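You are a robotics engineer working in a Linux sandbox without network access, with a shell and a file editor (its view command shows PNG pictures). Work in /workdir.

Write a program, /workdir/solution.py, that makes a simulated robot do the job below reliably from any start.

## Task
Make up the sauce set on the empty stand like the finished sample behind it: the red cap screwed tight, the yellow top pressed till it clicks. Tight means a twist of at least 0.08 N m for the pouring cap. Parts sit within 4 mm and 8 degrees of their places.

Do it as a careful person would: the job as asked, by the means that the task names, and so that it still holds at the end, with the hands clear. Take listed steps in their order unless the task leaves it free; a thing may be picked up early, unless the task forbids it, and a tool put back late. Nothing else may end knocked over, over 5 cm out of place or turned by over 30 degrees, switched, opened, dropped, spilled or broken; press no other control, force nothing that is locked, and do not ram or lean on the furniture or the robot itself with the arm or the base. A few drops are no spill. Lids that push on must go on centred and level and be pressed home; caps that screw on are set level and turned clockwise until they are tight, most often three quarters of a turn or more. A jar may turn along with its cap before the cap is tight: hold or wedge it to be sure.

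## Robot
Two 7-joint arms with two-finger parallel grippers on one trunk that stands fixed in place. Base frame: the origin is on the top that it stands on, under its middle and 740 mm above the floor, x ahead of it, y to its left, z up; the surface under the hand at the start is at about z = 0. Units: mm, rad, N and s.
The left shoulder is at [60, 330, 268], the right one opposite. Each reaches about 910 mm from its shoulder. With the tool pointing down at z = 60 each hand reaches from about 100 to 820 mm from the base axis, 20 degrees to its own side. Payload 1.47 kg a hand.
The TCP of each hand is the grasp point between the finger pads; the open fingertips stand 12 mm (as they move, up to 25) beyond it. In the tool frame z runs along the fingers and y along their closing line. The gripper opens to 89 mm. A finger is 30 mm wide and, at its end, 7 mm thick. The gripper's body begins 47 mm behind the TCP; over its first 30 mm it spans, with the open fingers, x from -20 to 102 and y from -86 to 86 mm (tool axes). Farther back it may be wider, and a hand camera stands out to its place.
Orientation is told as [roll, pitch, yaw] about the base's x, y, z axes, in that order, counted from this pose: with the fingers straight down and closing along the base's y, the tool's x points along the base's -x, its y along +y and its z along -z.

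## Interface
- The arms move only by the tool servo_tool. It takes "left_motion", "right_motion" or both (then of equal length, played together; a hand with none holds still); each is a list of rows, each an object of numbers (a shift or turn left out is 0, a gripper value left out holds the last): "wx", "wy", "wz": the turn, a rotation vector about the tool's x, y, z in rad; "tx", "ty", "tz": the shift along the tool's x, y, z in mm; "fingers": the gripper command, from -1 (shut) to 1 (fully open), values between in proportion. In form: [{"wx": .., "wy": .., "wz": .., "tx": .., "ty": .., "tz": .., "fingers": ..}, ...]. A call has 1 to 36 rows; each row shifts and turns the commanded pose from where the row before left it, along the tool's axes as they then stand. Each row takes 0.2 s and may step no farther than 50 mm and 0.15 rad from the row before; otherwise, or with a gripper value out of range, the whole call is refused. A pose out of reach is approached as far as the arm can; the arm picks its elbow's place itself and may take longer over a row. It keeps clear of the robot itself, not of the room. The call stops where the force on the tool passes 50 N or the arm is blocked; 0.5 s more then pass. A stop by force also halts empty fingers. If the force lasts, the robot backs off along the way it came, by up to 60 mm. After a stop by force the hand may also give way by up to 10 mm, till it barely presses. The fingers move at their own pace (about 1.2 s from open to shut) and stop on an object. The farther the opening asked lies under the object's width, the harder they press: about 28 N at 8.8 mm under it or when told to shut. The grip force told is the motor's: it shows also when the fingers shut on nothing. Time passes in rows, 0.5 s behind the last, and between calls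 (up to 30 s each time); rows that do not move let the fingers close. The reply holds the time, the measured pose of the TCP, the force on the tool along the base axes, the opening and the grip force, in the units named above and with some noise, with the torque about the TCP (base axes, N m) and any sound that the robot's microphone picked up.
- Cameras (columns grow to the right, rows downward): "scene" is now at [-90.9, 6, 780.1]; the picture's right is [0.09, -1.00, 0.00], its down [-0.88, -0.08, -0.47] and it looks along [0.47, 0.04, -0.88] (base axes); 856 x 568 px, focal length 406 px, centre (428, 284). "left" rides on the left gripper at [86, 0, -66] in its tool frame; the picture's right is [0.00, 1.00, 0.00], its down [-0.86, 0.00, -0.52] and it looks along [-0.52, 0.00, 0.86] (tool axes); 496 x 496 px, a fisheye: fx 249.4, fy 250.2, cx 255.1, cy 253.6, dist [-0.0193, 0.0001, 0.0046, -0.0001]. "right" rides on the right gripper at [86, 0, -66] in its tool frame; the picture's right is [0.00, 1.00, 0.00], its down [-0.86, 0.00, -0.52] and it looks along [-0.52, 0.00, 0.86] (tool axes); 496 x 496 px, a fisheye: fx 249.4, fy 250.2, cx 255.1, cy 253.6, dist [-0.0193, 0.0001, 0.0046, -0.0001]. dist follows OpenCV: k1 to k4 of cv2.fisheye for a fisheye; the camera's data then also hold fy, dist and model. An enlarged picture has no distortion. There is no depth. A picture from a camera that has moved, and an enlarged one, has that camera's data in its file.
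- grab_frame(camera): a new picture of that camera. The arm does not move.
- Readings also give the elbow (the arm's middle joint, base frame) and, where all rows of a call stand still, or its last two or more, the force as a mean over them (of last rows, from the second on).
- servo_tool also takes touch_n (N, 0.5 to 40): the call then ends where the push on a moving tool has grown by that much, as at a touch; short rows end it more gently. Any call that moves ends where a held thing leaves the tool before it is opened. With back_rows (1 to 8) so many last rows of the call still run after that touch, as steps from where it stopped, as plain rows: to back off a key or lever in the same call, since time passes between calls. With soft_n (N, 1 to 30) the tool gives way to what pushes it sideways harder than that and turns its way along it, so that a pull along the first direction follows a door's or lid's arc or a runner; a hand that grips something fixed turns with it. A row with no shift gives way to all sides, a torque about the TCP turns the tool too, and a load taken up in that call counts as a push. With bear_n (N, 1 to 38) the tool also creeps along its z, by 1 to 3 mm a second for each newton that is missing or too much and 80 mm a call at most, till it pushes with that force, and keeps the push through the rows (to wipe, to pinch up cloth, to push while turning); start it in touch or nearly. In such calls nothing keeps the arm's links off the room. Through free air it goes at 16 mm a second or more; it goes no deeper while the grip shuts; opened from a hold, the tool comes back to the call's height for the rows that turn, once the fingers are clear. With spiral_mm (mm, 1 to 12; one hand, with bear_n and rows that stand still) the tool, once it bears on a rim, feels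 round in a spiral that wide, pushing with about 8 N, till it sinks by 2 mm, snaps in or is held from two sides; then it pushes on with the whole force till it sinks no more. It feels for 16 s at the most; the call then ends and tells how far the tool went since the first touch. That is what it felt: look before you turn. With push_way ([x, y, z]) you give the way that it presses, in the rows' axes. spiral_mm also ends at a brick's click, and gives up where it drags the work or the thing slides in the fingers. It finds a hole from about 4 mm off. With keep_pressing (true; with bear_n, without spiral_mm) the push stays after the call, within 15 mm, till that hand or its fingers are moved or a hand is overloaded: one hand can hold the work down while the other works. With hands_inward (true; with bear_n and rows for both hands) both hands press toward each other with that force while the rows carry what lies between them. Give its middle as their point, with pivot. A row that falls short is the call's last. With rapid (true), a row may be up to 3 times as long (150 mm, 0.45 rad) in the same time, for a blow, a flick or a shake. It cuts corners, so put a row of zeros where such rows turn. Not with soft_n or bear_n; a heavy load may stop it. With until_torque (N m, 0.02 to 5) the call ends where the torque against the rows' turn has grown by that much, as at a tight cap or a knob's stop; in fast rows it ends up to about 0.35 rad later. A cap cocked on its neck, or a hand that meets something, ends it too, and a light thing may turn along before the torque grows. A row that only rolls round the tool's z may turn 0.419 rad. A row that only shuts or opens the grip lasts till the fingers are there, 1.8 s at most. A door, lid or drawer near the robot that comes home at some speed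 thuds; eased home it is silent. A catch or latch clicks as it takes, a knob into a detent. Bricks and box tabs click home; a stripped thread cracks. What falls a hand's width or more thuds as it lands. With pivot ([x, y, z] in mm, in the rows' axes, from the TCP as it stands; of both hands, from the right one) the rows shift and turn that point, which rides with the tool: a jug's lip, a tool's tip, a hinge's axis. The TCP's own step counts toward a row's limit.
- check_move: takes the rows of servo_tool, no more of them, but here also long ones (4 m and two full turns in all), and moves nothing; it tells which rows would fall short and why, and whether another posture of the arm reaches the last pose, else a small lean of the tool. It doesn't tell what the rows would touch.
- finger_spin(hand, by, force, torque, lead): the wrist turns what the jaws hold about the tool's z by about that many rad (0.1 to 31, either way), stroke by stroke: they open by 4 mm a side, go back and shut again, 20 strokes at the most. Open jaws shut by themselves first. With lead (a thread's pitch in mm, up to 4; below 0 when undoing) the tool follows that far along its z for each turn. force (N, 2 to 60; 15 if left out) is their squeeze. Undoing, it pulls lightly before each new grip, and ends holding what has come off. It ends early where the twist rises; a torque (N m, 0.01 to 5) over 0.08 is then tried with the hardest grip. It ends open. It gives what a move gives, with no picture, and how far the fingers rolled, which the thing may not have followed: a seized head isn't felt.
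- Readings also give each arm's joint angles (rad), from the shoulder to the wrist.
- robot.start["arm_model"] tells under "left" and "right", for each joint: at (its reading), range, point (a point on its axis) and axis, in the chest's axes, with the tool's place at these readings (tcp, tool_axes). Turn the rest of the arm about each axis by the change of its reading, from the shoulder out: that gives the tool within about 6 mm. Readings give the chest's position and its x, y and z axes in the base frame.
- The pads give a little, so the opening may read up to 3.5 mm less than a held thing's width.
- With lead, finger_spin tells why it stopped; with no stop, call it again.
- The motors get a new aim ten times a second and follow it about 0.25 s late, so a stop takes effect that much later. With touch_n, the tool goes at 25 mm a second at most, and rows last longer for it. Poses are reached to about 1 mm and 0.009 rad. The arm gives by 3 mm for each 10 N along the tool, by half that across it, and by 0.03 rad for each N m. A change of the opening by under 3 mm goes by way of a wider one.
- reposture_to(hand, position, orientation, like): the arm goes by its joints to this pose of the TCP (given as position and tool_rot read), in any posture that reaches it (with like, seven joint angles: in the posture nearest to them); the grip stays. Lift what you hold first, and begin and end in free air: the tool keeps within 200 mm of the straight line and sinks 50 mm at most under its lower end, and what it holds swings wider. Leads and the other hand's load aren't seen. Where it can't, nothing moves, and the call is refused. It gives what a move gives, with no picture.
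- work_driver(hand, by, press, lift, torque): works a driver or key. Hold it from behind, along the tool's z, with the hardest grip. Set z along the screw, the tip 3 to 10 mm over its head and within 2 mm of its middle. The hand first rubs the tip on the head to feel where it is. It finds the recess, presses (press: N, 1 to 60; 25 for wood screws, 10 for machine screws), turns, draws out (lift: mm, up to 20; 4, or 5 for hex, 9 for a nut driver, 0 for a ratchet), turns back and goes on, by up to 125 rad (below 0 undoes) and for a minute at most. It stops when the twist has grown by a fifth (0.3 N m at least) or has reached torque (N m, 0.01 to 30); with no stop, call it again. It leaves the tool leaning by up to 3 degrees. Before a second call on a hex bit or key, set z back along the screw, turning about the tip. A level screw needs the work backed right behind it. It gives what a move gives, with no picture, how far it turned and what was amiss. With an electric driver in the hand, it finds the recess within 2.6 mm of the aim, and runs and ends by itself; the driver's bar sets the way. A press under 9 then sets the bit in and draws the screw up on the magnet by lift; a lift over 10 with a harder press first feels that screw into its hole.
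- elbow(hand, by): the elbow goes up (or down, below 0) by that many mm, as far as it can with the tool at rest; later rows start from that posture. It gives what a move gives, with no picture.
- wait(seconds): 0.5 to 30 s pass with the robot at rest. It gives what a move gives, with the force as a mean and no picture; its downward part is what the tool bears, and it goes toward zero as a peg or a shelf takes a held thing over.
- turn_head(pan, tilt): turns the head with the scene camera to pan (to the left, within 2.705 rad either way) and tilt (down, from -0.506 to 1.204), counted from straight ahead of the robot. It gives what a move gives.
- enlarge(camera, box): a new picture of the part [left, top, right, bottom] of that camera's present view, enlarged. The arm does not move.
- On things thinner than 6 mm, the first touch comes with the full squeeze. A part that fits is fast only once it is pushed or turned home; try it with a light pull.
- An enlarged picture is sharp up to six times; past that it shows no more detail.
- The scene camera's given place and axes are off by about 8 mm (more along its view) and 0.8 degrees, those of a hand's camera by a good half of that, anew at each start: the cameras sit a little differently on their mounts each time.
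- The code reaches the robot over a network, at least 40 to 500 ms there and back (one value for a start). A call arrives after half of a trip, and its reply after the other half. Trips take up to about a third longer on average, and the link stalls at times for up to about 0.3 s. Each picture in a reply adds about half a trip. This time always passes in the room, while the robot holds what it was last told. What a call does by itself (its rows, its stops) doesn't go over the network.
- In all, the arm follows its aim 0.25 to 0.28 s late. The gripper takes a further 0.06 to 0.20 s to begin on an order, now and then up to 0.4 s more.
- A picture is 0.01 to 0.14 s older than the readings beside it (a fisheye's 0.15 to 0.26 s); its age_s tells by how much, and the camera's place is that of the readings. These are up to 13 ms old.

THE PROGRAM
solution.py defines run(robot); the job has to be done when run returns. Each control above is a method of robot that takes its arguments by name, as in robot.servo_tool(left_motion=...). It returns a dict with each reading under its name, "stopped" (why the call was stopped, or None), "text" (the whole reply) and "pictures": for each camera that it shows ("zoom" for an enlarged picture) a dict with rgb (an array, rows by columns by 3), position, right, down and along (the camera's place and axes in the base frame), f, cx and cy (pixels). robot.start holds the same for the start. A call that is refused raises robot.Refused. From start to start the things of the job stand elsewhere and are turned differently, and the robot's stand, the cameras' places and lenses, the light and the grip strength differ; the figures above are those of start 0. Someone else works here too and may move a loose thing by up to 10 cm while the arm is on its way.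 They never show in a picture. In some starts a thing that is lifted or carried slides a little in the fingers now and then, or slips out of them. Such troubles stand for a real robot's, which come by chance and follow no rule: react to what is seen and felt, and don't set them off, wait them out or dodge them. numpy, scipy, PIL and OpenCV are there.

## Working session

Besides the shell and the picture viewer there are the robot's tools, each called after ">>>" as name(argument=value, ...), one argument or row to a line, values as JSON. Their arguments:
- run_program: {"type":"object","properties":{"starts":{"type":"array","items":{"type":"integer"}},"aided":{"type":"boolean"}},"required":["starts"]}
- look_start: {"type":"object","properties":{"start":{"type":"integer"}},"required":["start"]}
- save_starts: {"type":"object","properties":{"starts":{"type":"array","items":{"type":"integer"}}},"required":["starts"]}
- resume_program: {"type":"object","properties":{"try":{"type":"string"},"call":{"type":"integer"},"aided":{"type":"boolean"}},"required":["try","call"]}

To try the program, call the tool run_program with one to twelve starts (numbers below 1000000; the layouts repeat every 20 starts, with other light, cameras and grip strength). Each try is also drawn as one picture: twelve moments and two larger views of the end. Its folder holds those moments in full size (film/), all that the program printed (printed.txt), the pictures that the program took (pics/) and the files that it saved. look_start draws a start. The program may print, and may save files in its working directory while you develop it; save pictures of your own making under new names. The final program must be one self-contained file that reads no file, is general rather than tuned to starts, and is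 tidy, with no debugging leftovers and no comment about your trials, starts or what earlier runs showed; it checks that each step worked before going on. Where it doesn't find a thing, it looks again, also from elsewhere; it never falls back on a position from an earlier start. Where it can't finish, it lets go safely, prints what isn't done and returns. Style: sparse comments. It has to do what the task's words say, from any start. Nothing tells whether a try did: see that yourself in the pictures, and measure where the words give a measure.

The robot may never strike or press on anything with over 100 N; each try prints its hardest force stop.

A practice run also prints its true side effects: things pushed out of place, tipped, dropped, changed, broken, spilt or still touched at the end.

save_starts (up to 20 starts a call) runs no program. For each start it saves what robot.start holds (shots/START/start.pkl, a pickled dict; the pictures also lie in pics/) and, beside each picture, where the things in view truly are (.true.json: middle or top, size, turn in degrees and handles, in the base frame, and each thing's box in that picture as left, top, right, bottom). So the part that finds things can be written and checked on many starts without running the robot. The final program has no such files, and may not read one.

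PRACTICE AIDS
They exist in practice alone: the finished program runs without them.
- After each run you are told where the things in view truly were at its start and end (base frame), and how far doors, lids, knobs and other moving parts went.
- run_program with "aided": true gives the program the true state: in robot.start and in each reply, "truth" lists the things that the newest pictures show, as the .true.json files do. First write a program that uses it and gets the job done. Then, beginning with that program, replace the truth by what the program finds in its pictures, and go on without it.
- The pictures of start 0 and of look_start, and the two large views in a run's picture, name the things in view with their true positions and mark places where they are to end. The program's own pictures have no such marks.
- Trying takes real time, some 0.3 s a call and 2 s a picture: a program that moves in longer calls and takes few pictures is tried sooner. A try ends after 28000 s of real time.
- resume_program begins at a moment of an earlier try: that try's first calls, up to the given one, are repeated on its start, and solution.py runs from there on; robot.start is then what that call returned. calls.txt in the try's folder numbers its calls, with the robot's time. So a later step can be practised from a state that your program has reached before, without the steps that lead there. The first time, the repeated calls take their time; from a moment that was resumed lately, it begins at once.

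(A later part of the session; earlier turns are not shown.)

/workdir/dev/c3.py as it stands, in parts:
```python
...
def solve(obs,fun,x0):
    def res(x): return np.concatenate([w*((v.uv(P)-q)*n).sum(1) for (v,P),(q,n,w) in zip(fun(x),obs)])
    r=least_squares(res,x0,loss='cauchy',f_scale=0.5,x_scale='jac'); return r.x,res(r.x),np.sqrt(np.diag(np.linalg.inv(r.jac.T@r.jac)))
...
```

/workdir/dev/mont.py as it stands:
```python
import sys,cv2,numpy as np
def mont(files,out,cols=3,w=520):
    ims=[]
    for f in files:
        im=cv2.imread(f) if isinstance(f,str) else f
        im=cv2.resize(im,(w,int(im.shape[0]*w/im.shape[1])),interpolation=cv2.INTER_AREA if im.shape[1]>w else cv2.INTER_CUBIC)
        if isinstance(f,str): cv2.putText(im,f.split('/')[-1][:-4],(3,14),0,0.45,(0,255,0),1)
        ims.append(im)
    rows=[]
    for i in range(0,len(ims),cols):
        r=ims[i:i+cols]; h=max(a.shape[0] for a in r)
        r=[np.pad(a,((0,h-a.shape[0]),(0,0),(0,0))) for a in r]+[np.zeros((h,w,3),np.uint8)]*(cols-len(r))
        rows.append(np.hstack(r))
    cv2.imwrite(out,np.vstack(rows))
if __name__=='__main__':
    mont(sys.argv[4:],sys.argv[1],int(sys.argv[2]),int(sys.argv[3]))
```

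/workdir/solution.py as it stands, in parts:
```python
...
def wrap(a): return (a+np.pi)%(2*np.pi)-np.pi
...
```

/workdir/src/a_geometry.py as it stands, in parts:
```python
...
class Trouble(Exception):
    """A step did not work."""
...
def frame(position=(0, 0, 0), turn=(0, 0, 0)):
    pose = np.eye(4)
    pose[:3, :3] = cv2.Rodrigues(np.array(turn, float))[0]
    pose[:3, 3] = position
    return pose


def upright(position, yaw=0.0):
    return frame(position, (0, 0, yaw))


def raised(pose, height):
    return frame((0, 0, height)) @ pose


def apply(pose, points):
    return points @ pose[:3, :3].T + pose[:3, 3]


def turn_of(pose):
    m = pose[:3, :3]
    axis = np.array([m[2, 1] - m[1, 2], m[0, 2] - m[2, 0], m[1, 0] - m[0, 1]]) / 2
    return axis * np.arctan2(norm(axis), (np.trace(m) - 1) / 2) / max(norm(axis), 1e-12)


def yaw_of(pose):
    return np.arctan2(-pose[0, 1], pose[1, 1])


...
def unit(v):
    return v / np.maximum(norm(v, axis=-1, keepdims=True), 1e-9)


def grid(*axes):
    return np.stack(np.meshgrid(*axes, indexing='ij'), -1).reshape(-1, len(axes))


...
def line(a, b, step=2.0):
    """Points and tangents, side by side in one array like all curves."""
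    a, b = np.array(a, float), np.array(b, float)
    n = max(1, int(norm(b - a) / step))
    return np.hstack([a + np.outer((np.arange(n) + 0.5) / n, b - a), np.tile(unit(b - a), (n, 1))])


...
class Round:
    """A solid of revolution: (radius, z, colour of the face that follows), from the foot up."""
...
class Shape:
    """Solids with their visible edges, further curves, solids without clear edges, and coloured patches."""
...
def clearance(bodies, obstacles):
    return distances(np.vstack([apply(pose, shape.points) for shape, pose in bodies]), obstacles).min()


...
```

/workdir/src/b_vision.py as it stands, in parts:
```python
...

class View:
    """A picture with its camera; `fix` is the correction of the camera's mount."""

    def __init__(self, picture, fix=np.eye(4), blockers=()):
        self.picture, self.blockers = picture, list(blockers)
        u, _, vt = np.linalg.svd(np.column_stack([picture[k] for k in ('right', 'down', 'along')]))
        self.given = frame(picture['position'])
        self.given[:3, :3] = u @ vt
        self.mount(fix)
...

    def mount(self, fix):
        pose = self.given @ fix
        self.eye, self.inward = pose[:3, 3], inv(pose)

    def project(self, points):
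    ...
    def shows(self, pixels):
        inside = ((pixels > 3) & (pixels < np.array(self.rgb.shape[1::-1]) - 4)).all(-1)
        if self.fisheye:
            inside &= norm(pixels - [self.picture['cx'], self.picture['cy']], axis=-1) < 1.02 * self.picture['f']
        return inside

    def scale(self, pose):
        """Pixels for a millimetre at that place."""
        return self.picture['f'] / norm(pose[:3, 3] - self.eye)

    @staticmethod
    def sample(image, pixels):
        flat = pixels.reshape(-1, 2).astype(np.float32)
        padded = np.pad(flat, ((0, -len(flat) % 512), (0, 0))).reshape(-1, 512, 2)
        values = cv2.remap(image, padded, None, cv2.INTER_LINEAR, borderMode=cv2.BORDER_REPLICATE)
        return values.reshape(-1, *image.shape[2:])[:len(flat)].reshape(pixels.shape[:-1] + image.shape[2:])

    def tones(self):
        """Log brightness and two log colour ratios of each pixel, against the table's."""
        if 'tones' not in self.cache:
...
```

View /workdir/dev/m.png

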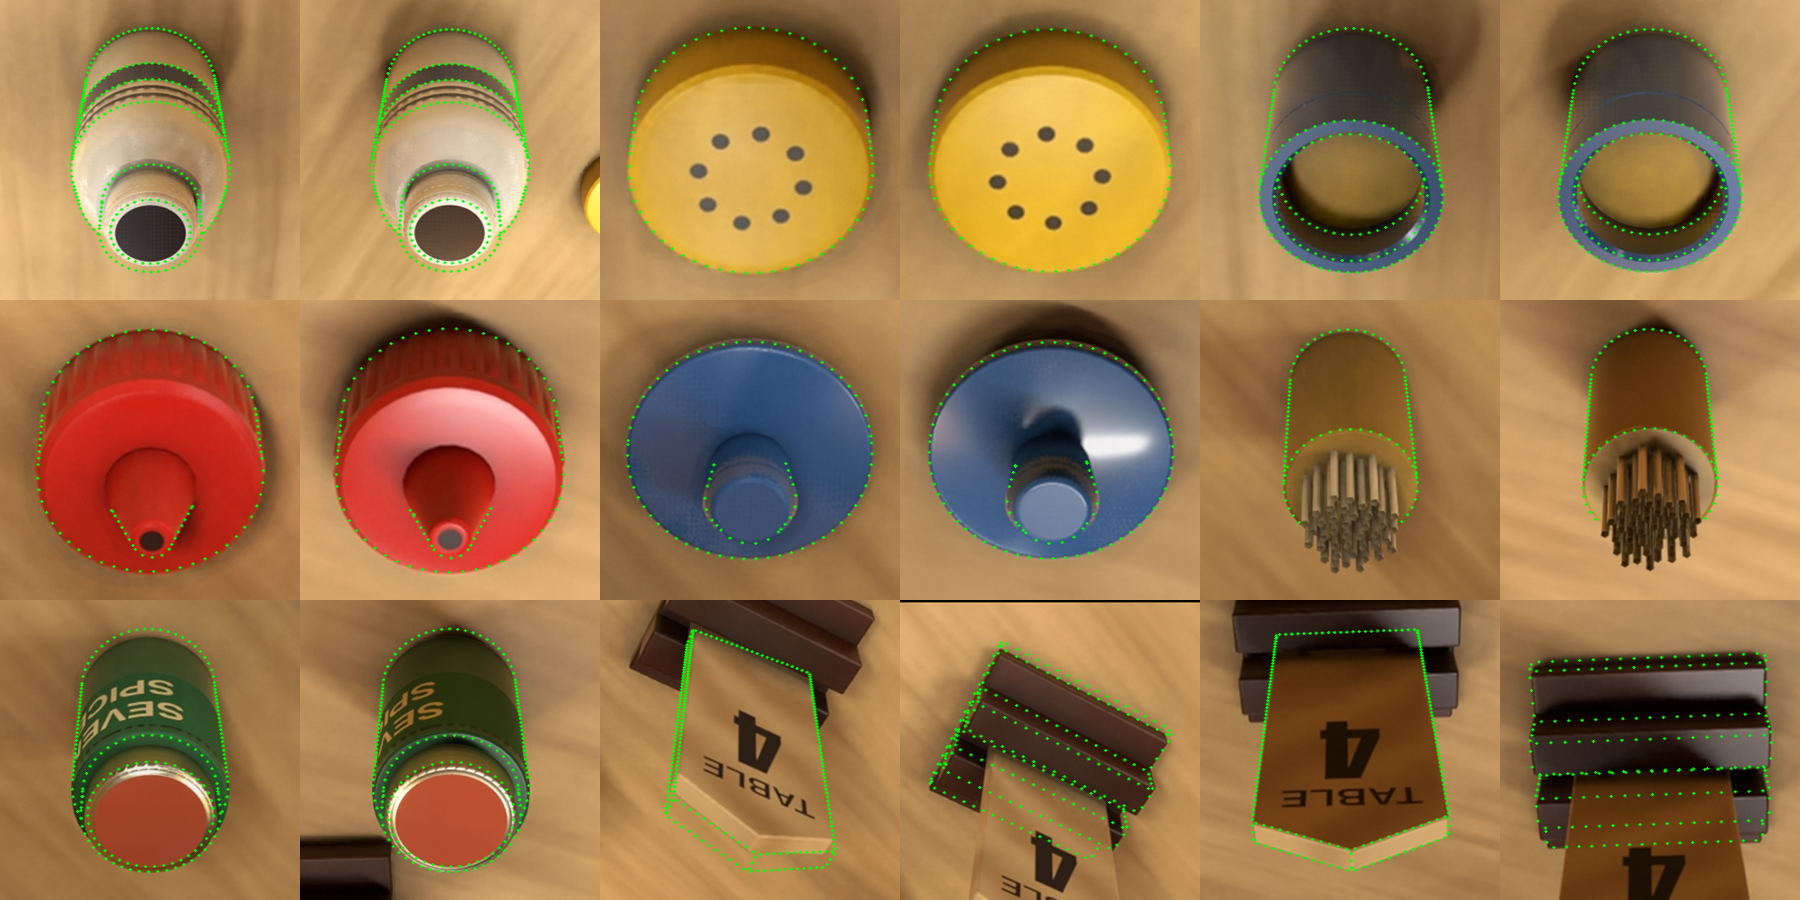

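```bash
cd /workdir && python - <<'E'
import re
s=open('src/b_vision.py').read()
old=s[s.index('class View:'):s.index('    def mount(self, fix):')]
new='''class Camera:
    """The camera of a picture; `fix` is the correction of its mount."""

    def __init__(self, picture, fix=np.eye(4)):
        self.picture, self.fisheye = picture, picture.get('model') == 'fisheye'
        self.size = np.array(picture['rgb'].shape[1::-1])
        u, _, vt = np.linalg.svd(np.column_stack([picture[k] for k in ('right', 'down', 'along')]))
        self.given = frame(picture['position'])
        self.given[:3, :3] = u @ vt
        self.mount(fix)

'''
s=s.replace(old,new)
s=s.replace("np.array(self.rgb.shape[1::-1]) - 4","self.size - 4")
s=s.replace('''    @staticmethod
    def sample(''','''    def box(self, points):
        """The part of the picture that holds the points, in the picture's proportions."""
        pixels = self.project(points)
        low, high = pixels.min(0), pixels.max(0)
        half = np.clip(((high - low) / self.size).max(), 0.1, 1) * self.size / 2
        middle = np.clip((low + high) / 2, half, self.size - half)
        return [int(round(v)) for v in np.r_[middle - half, middle + half]]


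class View(Camera):
    """A picture to measure in; `blockers` are parts of the robot that may be in the way."""

    def __init__(self, picture, fix=np.eye(4), blockers=()):
        super().__init__(picture, fix)
        self.blockers, self.cache = list(blockers), {}
        self.rgb = picture['rgb'].astype(np.float32)
        self.lab = cv2.GaussianBlur(cv2.cvtColor(self.rgb / 255, cv2.COLOR_RGB2Lab), (0, 0), 0.7)

    @staticmethod
    def sample(''')
open('src/b_vision.py','w').write(s)
E
cat > src/c_robot.py <<'E'


# ---------------------------------------------------------------- the robot

DOWN = frame(turn=(0, np.pi, 0))
HIGH = 250


def tool(position, heading, tilt=0.0):
    """A tool pose: the hand camera lies towards `heading`; `tilt` swings the fingertips that way."""
    return upright(position, heading + np.pi) @ frame(turn=(0, tilt, 0)) @ DOWN


def heading_of(pose):
    return wrap(yaw_of(pose) + np.pi)


def tip_length(opening):
    """How far the fingertips stand beyond the TCP; they swing on 55 mm links."""
    return np.sqrt(55 ** 2 - (opening / 2 - 9) ** 2) - 30


def fingertips_at(point, heading, tilt, opening):
    return tool(point, heading, tilt) @ frame((0, 0, -tip_length(opening)))


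@lru_cache
def gripper(opening):
    """The hand as boxes in the tool frame."""
    y, z = opening / 2, tip_length(opening)
    finger = [(15, y, y + 7.5, z - 40, z), (8, y + 5, y + 12, z - 50, z - 5), (14, y, y + 21, z - 54, z - 38),
              (8, y + 15, y + 35, z - 70, z - 48), (8, 45, min(y + 49, 87), z - 100, z - 58)]
    camera = frame((90, 0, -82), (0, -0.543, 0))
    return Shape(*[box(-x, x, *sorted((side * y0, side * y1)), z0, z1, step=9.0)
                   for x, y0, y1, z0, z1 in finger for side in (1, -1)],
                 box(-25, 32, -52, 52, -90, -47, step=12.0), box(-38, 38, -53, 53, -180, -90, step=15.0),
                 box(-57, -30, -22, 22, -122, -80, step=12.0), box(-50, 50, -50, 50, -300, -180, step=20.0),
                 box(-14, 14, -15, 15, -14, 14, pose=camera, step=9.0),
                 box(-70, -14, -7, 7, -12, 4, pose=camera, step=12.0))


MAST = Shape(Round((52, 0, None), (52, 42, None), (40, 42, None), (40, 90, None), (22, 90, None), (22, 800, None)),
             box(-90, 70, -25, 25, 85, 104))
PEDESTAL = Shape(Round((64, 0, None), (64, 15, None), (52, 15, None), (52, 150, None), (64, 150, None),
                       (64, 420, None)))


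class Rig:
    """The link to the robot and its newest readings."""

    def __init__(self, robot):
        self.robot, self.now = robot, robot.start

    def call(self, control, **arguments):
        try:
            reply = getattr(self.robot, control)(**arguments)
        except self.robot.Refused as refusal:
            raise Trouble(f'{control} was refused: {refusal}') from None
        if 'left_position' in reply:
            self.now = reply
        return reply


class Arm:
    def __init__(self, rig, side):
        self.rig, self.side, self.outward = rig, side, 1 if side == 'left' else -1
        start = rig.robot.start
        model, chest = start['arm_model'][side], np.array(start['chest position'])
        self.zero, self.limits = np.array(model['at']), np.array(model['range'])
        self.pivots, self.axes = np.array(model['point']) + chest, unit(np.array(model['axis']))
        self.home = frame(np.array(model['tcp']) + chest)
        self.home[:3, :3] = np.array(model['tool_axes']).T
        self.base = self.pivots[0] * [1, 1, 0]
        self.lens, self.lens_held = Camera(start['pictures'][side]), self.pose
        self.fix, self.parked = np.eye(4), False

    def reading(self, name):
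        return np.array(self.rig.now[f'{self.side}_{name}'], float)

    @property
    def pose(self):
        roll, pitch, yaw = self.reading('tool_rot')
        return upright(self.reading('position'), yaw) @ frame(turn=(0, pitch, 0)) @ frame(turn=(roll, 0, 0)) @ DOWN

    @property
    def opening(self):
        return float(self.reading('opening'))

    def hand(self):
        return gripper(round(self.opening)), self.pose

    def bearing(self, pose):
        return np.arctan2(pose[1, 3] - self.base[1], pose[0, 3] - self.base[0])

    def forward(self, joints):
        chain, pivots, axes = np.eye(4), [], []
        for pivot, axis, angle in zip(self.pivots, self.axes, joints - self.zero):
            pivots.append(apply(chain, pivot))
            axes.append(chain[:3, :3] @ axis)
            step = frame(turn=axis * angle)
            step[:3, 3] = pivot - step[:3, :3] @ pivot
            chain = chain @ step
        return chain @ self.home, np.array(pivots), np.array(axes)

    def posture(self, pose):
        """Joint angles for a pose with the elbow up and the wrist unflipped, or None."""
        bearing, sign = self.bearing(pose @ frame((0, 0, -245))), np.sign(self.axes[0, 2])
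        plain = np.array([sign * bearing, -0.3, 0, 2.2, 0, 1.2, -sign * wrap(heading_of(pose) - bearing)])
        joints, ease = plain.copy(), np.array([1, 1, 0.4, 1, 0.5, 1, 1])
        for _ in range(40):
            now, pivots, axes = self.forward(joints)
            error = np.r_[(pose[:3, 3] - now[:3, 3]) / 300, turn_of(pose @ inv(now))]
            if abs(error).max() < 2e-3:
                return joints
            jacobian = np.vstack([np.cross(axes, now[:3, 3] - pivots).T / 300, axes.T]) * ease
            step = ease * (jacobian.T @ np.linalg.solve(jacobian @ jacobian.T + 2e-3 * np.eye(6), error))
            joints += step * min(1, 0.4 / abs(step).max())
        return None

    def strain(self, pose):
        """How awkward a pose is for the arm; infinite if it is out of reach."""
        joints = self.posture(pose)
        if joints is None:
            return np.inf
        margins = np.minimum(joints - self.limits[:, 0], self.limits[:, 1] - joints) * [1, 3, 1, 4, 1, 1, 1]
        pivots = self.forward(joints)[1]
        from_base = norm(pivots[4, :2] - self.base[:2])
        from_mast = norm(line(pivots[3], pivots[4], 20)[:, :2], axis=1).min()
        if margins.min() < 0.25 or from_base < 70 or from_mast < 65:
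            return np.inf
        return (3 * max(0, 0.9 - margins.min()) + max(0, 130 - from_base) / 12 + max(0, 110 - from_mast) / 15
                + 0.5 * abs(joints[[2, 4]]).sum())

    def jump(self, pose):
        """Go by the joints to a pose in free air; this also undoes any drift of the elbow."""
        joints = self.posture(pose)
        if joints is None:
            raise Trouble('a pose is out of reach')
        m = pose @ DOWN
        angles = [np.arctan2(m[2, 1], m[2, 2]), -np.arcsin(m[2, 0]), np.arctan2(m[1, 0], m[0, 0])]
        self.parked = False
        reply = self.rig.call('reposture_to', hand=self.side, position=pose[:3, 3].tolist(),
                              orientation=[float(a) for a in angles], like=joints.tolist())
        if reply['stopped'] or norm(self.pose[:3, 3] - pose[:3, 3]) > 15:
            raise Trouble(f'the {self.side} arm did not arrive: {reply["stopped"]}')

    def park(self):
        if not self.parked:
            self.rise()
            way = self.outward * 0.9
            self.jump(tool(self.base + [380 * np.cos(way), 380 * np.sin(way), 290], way))
            self.parked = True

    def rows(self, poses):
        steps = [inv(a) @ b for a, b in zip([self.pose] + poses, poses)]
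        keys = 'tx', 'ty', 'tz', 'wx', 'wy', 'wz'
        return [dict(zip(keys, np.r_[step[:3, 3], turn_of(step)].tolist())) for step in steps]

    def servo(self, rows, **options):
        """Play rows. Only a call that is told to feel for something may stop early."""
        self.parked = False
        for i in range(0, len(rows), 36):
            reply = self.rig.call('servo_tool', **{f'{self.side}_motion': rows[i:i + 36]}, **options)
            if any('out of reach' in key for key in reply):
                raise Trouble(f'the {self.side} arm fell short')
            if reply['stopped']:
                if not options:
                    raise Trouble(reply['stopped'])
                break
        return reply

    def can_follow(self, poses):
        reply = self.rig.call('check_move', **{f'{self.side}_motion': self.rows(poses)})
        return not any('fall short' in key for key in reply)

    def path(self, target, around=False):
        """Poses from here to the target by a share from 0 to 1: straight, or around the arm's base."""
        start = self.pose
        if around:
            bearings = [self.bearing(pose) for pose in (start, target)]
            headings = [b + wrap(heading_of(pose) - b) for b, pose in zip(bearings, (start, target))]
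            reaches = [norm(pose[:2, 3] - self.base[:2]) for pose in (start, target)]
        else:
            headings = heading_of(start) + np.array([0, wrap(heading_of(target) - heading_of(start))])
        leans = [upright((0, 0, 0), -h) @ frame(-pose[:3, 3]) @ pose for h, pose in zip(headings, (start, target))]
        swing = turn_of(inv(leans[0]) @ leans[1])

        def at(share):
            mix = [1 - share, share]
            position = np.dot(mix, [start[:3, 3], target[:3, 3]])
            if around:
                bearing = np.dot(mix, bearings)
                position[:2] = self.base[:2] + np.dot(mix, reaches) * np.array([np.cos(bearing), np.sin(bearing)])
            return upright(position, np.dot(mix, headings)) @ leans[0] @ frame(turn=swing * share)
        return at

    def move(self, target, around=False, step=36, **options):
        at = self.path(target, around)
        pieces = [inv(at(s)) @ at(s + 0.1) for s in np.arange(10) / 10]
        count = int(10 * max(max(norm(m[:3, 3]) / step, norm(turn_of(m)) / 0.135) for m in pieces)) + 1
        weights = [1] * count if options or count == 1 else [0.4] + [1] * count + [0.5, 0.15]
        rows = self.rows([at(s) for s in np.cumsum(weights) / sum(weights)])
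        return self.servo(rows if options else rows + [{}], **options)

    def feel(self, target, force=4.0, step=5):
        """Move until a touch; tells whether there was one."""
        return bool(self.move(target, step=step, touch_n=force)['stopped'])

    def settle(self, target, point=np.zeros(3), within=0.45):
        """Move until a point that rides with the tool is where the target puts it."""
        for _ in range(6):
            if norm((apply(target, point) - apply(self.pose, point)) * [1, 1, 0.4]) < within:
                break
            self.move(target)

    def rise(self, height=HIGH):
        if self.pose[2, 3] < height - 20:
            self.move(raised(self.pose, height - self.pose[2, 3]))

    def fingers(self, opening):
        self.servo([{'fingers': float(np.clip(opening / 44.5 - 1, -1, 1))}])

    def look(self, centre=None, radius=None):
        """A picture of the hand's camera, enlarged if a ball to look at is given."""
        if centre is None:
            picture = self.rig.call('grab_frame', camera=self.side)['pictures'][self.side]
        else:
            self.lens.mount(inv(self.lens.given) @ self.pose @ inv(self.lens_held) @ self.lens.given @ self.fix)
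            ball = centre + radius * np.vstack([self.lens.inward[:2, :3], -self.lens.inward[:2, :3]])
            picture = self.rig.call('enlarge', camera=self.side, box=self.lens.box(ball))['pictures']['zoom']
        return View(picture, self.fix, [self.hand()])
E
cat > dev/rec.py <<'E'


import pickle
class Rec:
    """dev only: logs pictures and truth"""
    def __init__(s,robot):
        s.r=robot; s.start=robot.start; s.Refused=robot.Refused; s.shots=[]; s.T={}; s.tag=''; s.now=robot.start; s.upd(robot.start); s.extra={}
    def upd(s,r):
        if 'left_position' in r: s.now=r
        for t in r.get('truth',[]): s.T[t['name']]=t
    def __getattr__(s,name):
        def f(**kw):
            r=getattr(s.r,name)(**kw); s.upd(r)
            if name in('grab_frame','enlarge'):
                pic=r['pictures']['zoom' if name=='enlarge' else kw['camera']]
                s.shots.append(dict(pic,hand=kw['camera'],tag=s.tag,box=kw.get('box'),truth=dict(s.T),fresh=[t['name'] for t in r.get('truth',[])],now={k:v for k,v in s.now.items() if k not in('pictures','text','truth','arm_model')},**s.extra))
            return r
        return f
    def save(s):
        out=[dict(p,rgb=cv2.imencode('.png',p['rgb'])[1]) for p in s.shots]; pickle.dump(out,open('shots.pkl','wb'))
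TN={'bottle':'sauce bottle','cap':'pouring cap','tin':'spice tin','top':'shaker top','pot':'mustard pot','lid':'mustard pot lid','picks':'toothpick pot','sign':'table number sign','holder':'sign holder','stand':'sauce stand'}
def tpose(t): return upright((*t['centre'][:2],t['foot_top_z'][0]),rad(t['yaw']))
E
cat > dev/d1.py <<'E'
def run(robot):
    robot=Rec(robot); rig=Rig(robot); arms=[Arm(rig,s) for s in ('left','right')]
    for a in arms: a.park()
    rig.call('turn_head',pan=0,tilt=1.1); robot.tag='scene'
    cam=Camera(rig.call('grab_frame',camera='scene')['pictures']['scene'])
    for y in (-240,240): rig.call('enlarge',camera='scene',box=cam.box(grid([40,660],[y-280,y+280],[0,110])))
    st=tpose(robot.T['sauce stand'])
    for a in arms:
        robot.tag='cal'; b=a.bearing(st)
        for i,(dx,dy,z,h) in enumerate(((0,0,280,0),(10,70,175,1.9),(-20,-60,175,0.2),(30,0,215,-1.9))):
            p=tool(st[:3,3]+[dx,dy,z],b+h)
            if i==0: a.jump(p); a.servo([{}])
            else: a.move(p,True)
            a.look()
            if FULL: a.look(st[:3,3]+[0,0,20],135)
        a.rise(); robot.tag='sweep'
        for x,y,h in ((200,90,0.3),(300,360,0.5)):
            a.jump(tool((x,y*a.outward,290),h*a.outward)); a.servo([{}]); a.look()
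        if FULL:
          for n,t in TN.items():
            if n in('stand','holder') or t not in robot.T: continue
            p=tpose(robot.T[t]); H=SHAPES[n].height
            if p[1,3]*a.outward<0: continue
            robot.tag=n; b=a.bearing(p); c=p[:3,3]+[0,0,H/2]
            if n=='sign': c[2]=60
            first=True
            for h,back,z,tilt in ((0,-60,190,0),(1.9,0,165,0),(1.0,70,165,0.3),(-0.5,150,165,0.5),(-1.9,30,165,0.)):
                h+=b; tp=tool(p[:3,3]*[1,1,0]+[back*np.cos(h),back*np.sin(h),z],h,-tilt)
                if not np.isfinite(a.strain(tp)): continue
                try:
                    if first: a.rise(); a.jump(raised(tp,HIGH-z)); first=False
                    if not a.can_follow([a.path(tp,True)(s) for s in (.25,.5,.75,1)]): continue
                    a.move(tp,True)
                except Trouble as e: print(e); continue
                a.look(c,max(32,0.62*H))
        a.park()
    print(rig.now['time']); robot.save()
E
(cat src/*.py dev/rec.py; echo FULL=True; cat dev/d1.py) > solution.py; python -c "import solution"
cat > dev/t2.py <<'E'
from util import *
class Fake: pass
r=Fake(); r.start=pickle.load(open('shots/5/start.pkl','rb')); rig=Rig(r); A={s:Arm(rig,s) for s in ('left','right')}
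for h,c,z in (('left',(90,25),27),('right',(90,25),27),('right',(72,-208),55),('right',(74,-111),55),('right',(88,-39),50),('left',(157,405),114),('right',(178,-215),26),('right',(330,100),60)):
  for tilt in (0,-.3,.3):
    out=''
    for az in range(-180,180,45):
        a=A[h]; p=tool((*c,z),rad(az),tilt); q=a.posture(p)
        cl=clearance([(gripper(89),p)],[(MAST,np.eye(4)),(PEDESTAL,frame(a.base))])
        out+=' |%4d %4.1f %3d %3d'%(az,a.strain(p),cl,-1 if q is None else norm(a.forward(q)[1][4,:2]-a.base[:2]))
    print('%5s'%h,'%10s'%(c,),'%4.1f'%tilt,out)
t=time.time(); a.posture(p); print(time.time()-t)
E
python dev/t2.py
```

```text
 left   (90, 25)  0.0  |-180  0.0 -11 230 |-135  0.0  -2 230 | -90  0.0 -20 230 | -45  0.0  -9 230 |   0  0.0   2 230 |  45  0.3   3 230 |  90  inf -20 230 | 135  0.9  -9 230
 left   (90, 25) -0.3  |-180  0.4 -22 242 |-135  2.4 -14 285 | -90  1.3 -27 306 | -45  0.1 -11 293 |   0  0.3  10 254 |  45  0.6   6 212 |  90  inf -15 161 | 135  0.7 -16 204
 left   (90, 25)  0.3  |-180  0.8  -6 254 |-135  0.6   3 212 | -90  1.7 -15 161 | -45  0.7 -16 204 |   0  0.5 -18 242 |  45  3.9 -14 285 |  90  inf -27 306 | 135  2.0 -11 293
right   (90, 25)  0.0  |-180  0.6 -11 280 |-135  1.5  -2 280 | -90  inf -20 280 | -45  1.0  -9 280 |   0  0.6   2 280 |  45  0.6   3 280 |  90  0.6 -20 280 | 135  0.6  -9 280
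right   (90, 25) -0.3  |-180  2.8 -22 291 |-135  0.6 -14 255 | -90  1.6 -27 224 | -45  0.6 -11 261 |   0  0.3  10 301 |  45  0.1   6 342 |  90  1.7 -15 356 | 135  inf -16 335
right   (90, 25)  0.3  |-180  0.7  -6 301 |-135  1.9   3 342 | -90  inf -15 356 | -45  inf -16 335 |   0  2.9 -18 291 |  45  0.6 -14 255 |  90  0.6 -27 224 | 135  0.6 -11 261
right (72, -208)  0.0  |-180  inf -16  47 |-135  inf -11  47 | -90  inf -38  47 | -45  inf -11  47 |   0  inf -16  47 |  45  inf -11  47 |  90  inf   1  47 | 135  inf -11  47
right (72, -208) -0.3  |-180  inf -16  61 |-135  inf -38  -1 | -90  inf -48  -1 | -45  inf -22  -1 |   0  inf -12  74 |  45  inf  21 111 |  90  inf  27 122 | 135  inf  15 104
right (72, -208)  0.3  |-180  inf -12  74 |-135  inf   0 111 | -90  inf -20 122 | -45  inf  15 104 |   0  inf -16  61 |  45  inf -38  -1 |  90  inf -47  -1 | 135  inf -22  -1
right (74, -111)  0.0  |-180  inf  -1 143 |-135  inf  13 143 | -90  inf  31 143 | -45  inf  31 143 |   0  inf  -1 143 |  45  inf  13 143 |  90  inf  13 143 | 135  inf   2 143
right (74, -111) -0.3  |-180  2.0  -1 153 |-135  inf  18  98 | -90  inf  18  74 | -45  inf  37 106 |   0  1.6   6 162 |  45  0.1   7 205 |  90  0.0  -7 219 | 135  0.2 -13 200
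right (74, -111)  0.3  |-180  1.6   6 162 |-135  1.8   7 205 | -90  inf   2 219 | -45  1.6 -13 200 |   0  2.0  -1 153 |  45  inf  18  98 |  90  inf  18  74 | 135  inf  31 106
right  (88, -39)  0.0  |-180  0.0  -7 216 |-135  0.9  -8 216 | -90  inf  -7 216 | -45  0.3   0 216 |   0  0.0  -6 216 |  45  0.0  -8 216 |  90  0.0  -7 216 | 135  0.0  -4 216
right  (88, -39) -0.3  |-180  0.3 -15 224 |-135  1.5 -19 173 | -90  inf  -1 147 | -45  1.0  11 185 |   0  0.3   8 237 |  45  0.1  -9 279 |  90  1.0 -16 292 | 135  1.8 -17 271
right  (88, -39)  0.3  |-180  0.5   1 237 |-135  1.9  -9 279 | -90  inf -16 292 | -45  3.2 -17 271 |   0  0.3 -15 224 |  45  1.5 -19 173 |  90  inf  -1 147 | 135  1.0   0 185
 left (157, 405)  0.0  |-180  inf -10  46 |-135  inf -51  46 | -90  inf -10  46 | -45  inf -28  46 |   0  inf -10  46 |  45  inf   0  46 |  90  inf -10  46 | 135  inf -28  46
 left (157, 405) -0.3  |-180  inf -40   6 |-135  inf -56  21 | -90  inf -21  22 | -45  inf -20  75 |   0  3.5  20 112 |  45  2.2  26 122 |  90  inf  14 103 | 135  inf -29  59
 left (157, 405)  0.3  |-180  3.5  -1 112 |-135  inf -21 122 | -90  inf   9 103 | -45  inf -29  59 |   0  inf -40   6 |  45  inf -42  21 |  90  inf -21  22 | 135  inf -20  75
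right (178, -215)  0.0  |-180  inf  30  88 |-135  inf   3  88 | -90  inf  30  88 | -45  inf  25  88 |   0  inf  30  88 |  45  inf  40  88 |  90  inf  30  88 | 135  inf  25  88
right (178, -215) -0.3  |-180  inf   1  -1 |-135  inf -35  -1 | -90  inf   4  -1 | -45  inf  26 107 |   0  inf  40 150 |  45  1.4  40 165 |  90  inf  40 149 | 135  inf  25 106
right (178, -215)  0.3  |-180  inf  40 150 |-135  inf  23 165 | -90  inf  40 149 | -45  inf  25 106 |   0  inf   1  -1 |  45  inf -35  -1 |  90  inf   4  -1 | 135  inf  26 107
right (330, 100)  0.0  |-180  0.0  40 431 |-135  inf  40 431 | -90  1.3  40 431 | -45  0.0  40 431 |   0  0.0  40 431 |  45  0.0  40 431 |  90  0.0  40 431 | 135  0.0  40 431
right (330, 100) -0.3  |-180  0.3  40 403 |-135  1.7  40 365 | -90  0.3  40 379 | -45  0.3  40 425 |   0  0.2  40 476 |  45  0.0  40 506 |  90  0.1  40 497 | 135  0.2  40 455
right (330, 100)  0.3  |-180  0.9  40 476 |-135  inf  40 506 | -90  1.8  40 497 | -45  0.2  40 455 |   0  0.3  40 403 |  45  0.1  40 365 |  90  0.3  40 379 | 135  0.3  40 425
0.0007007122039794922
```

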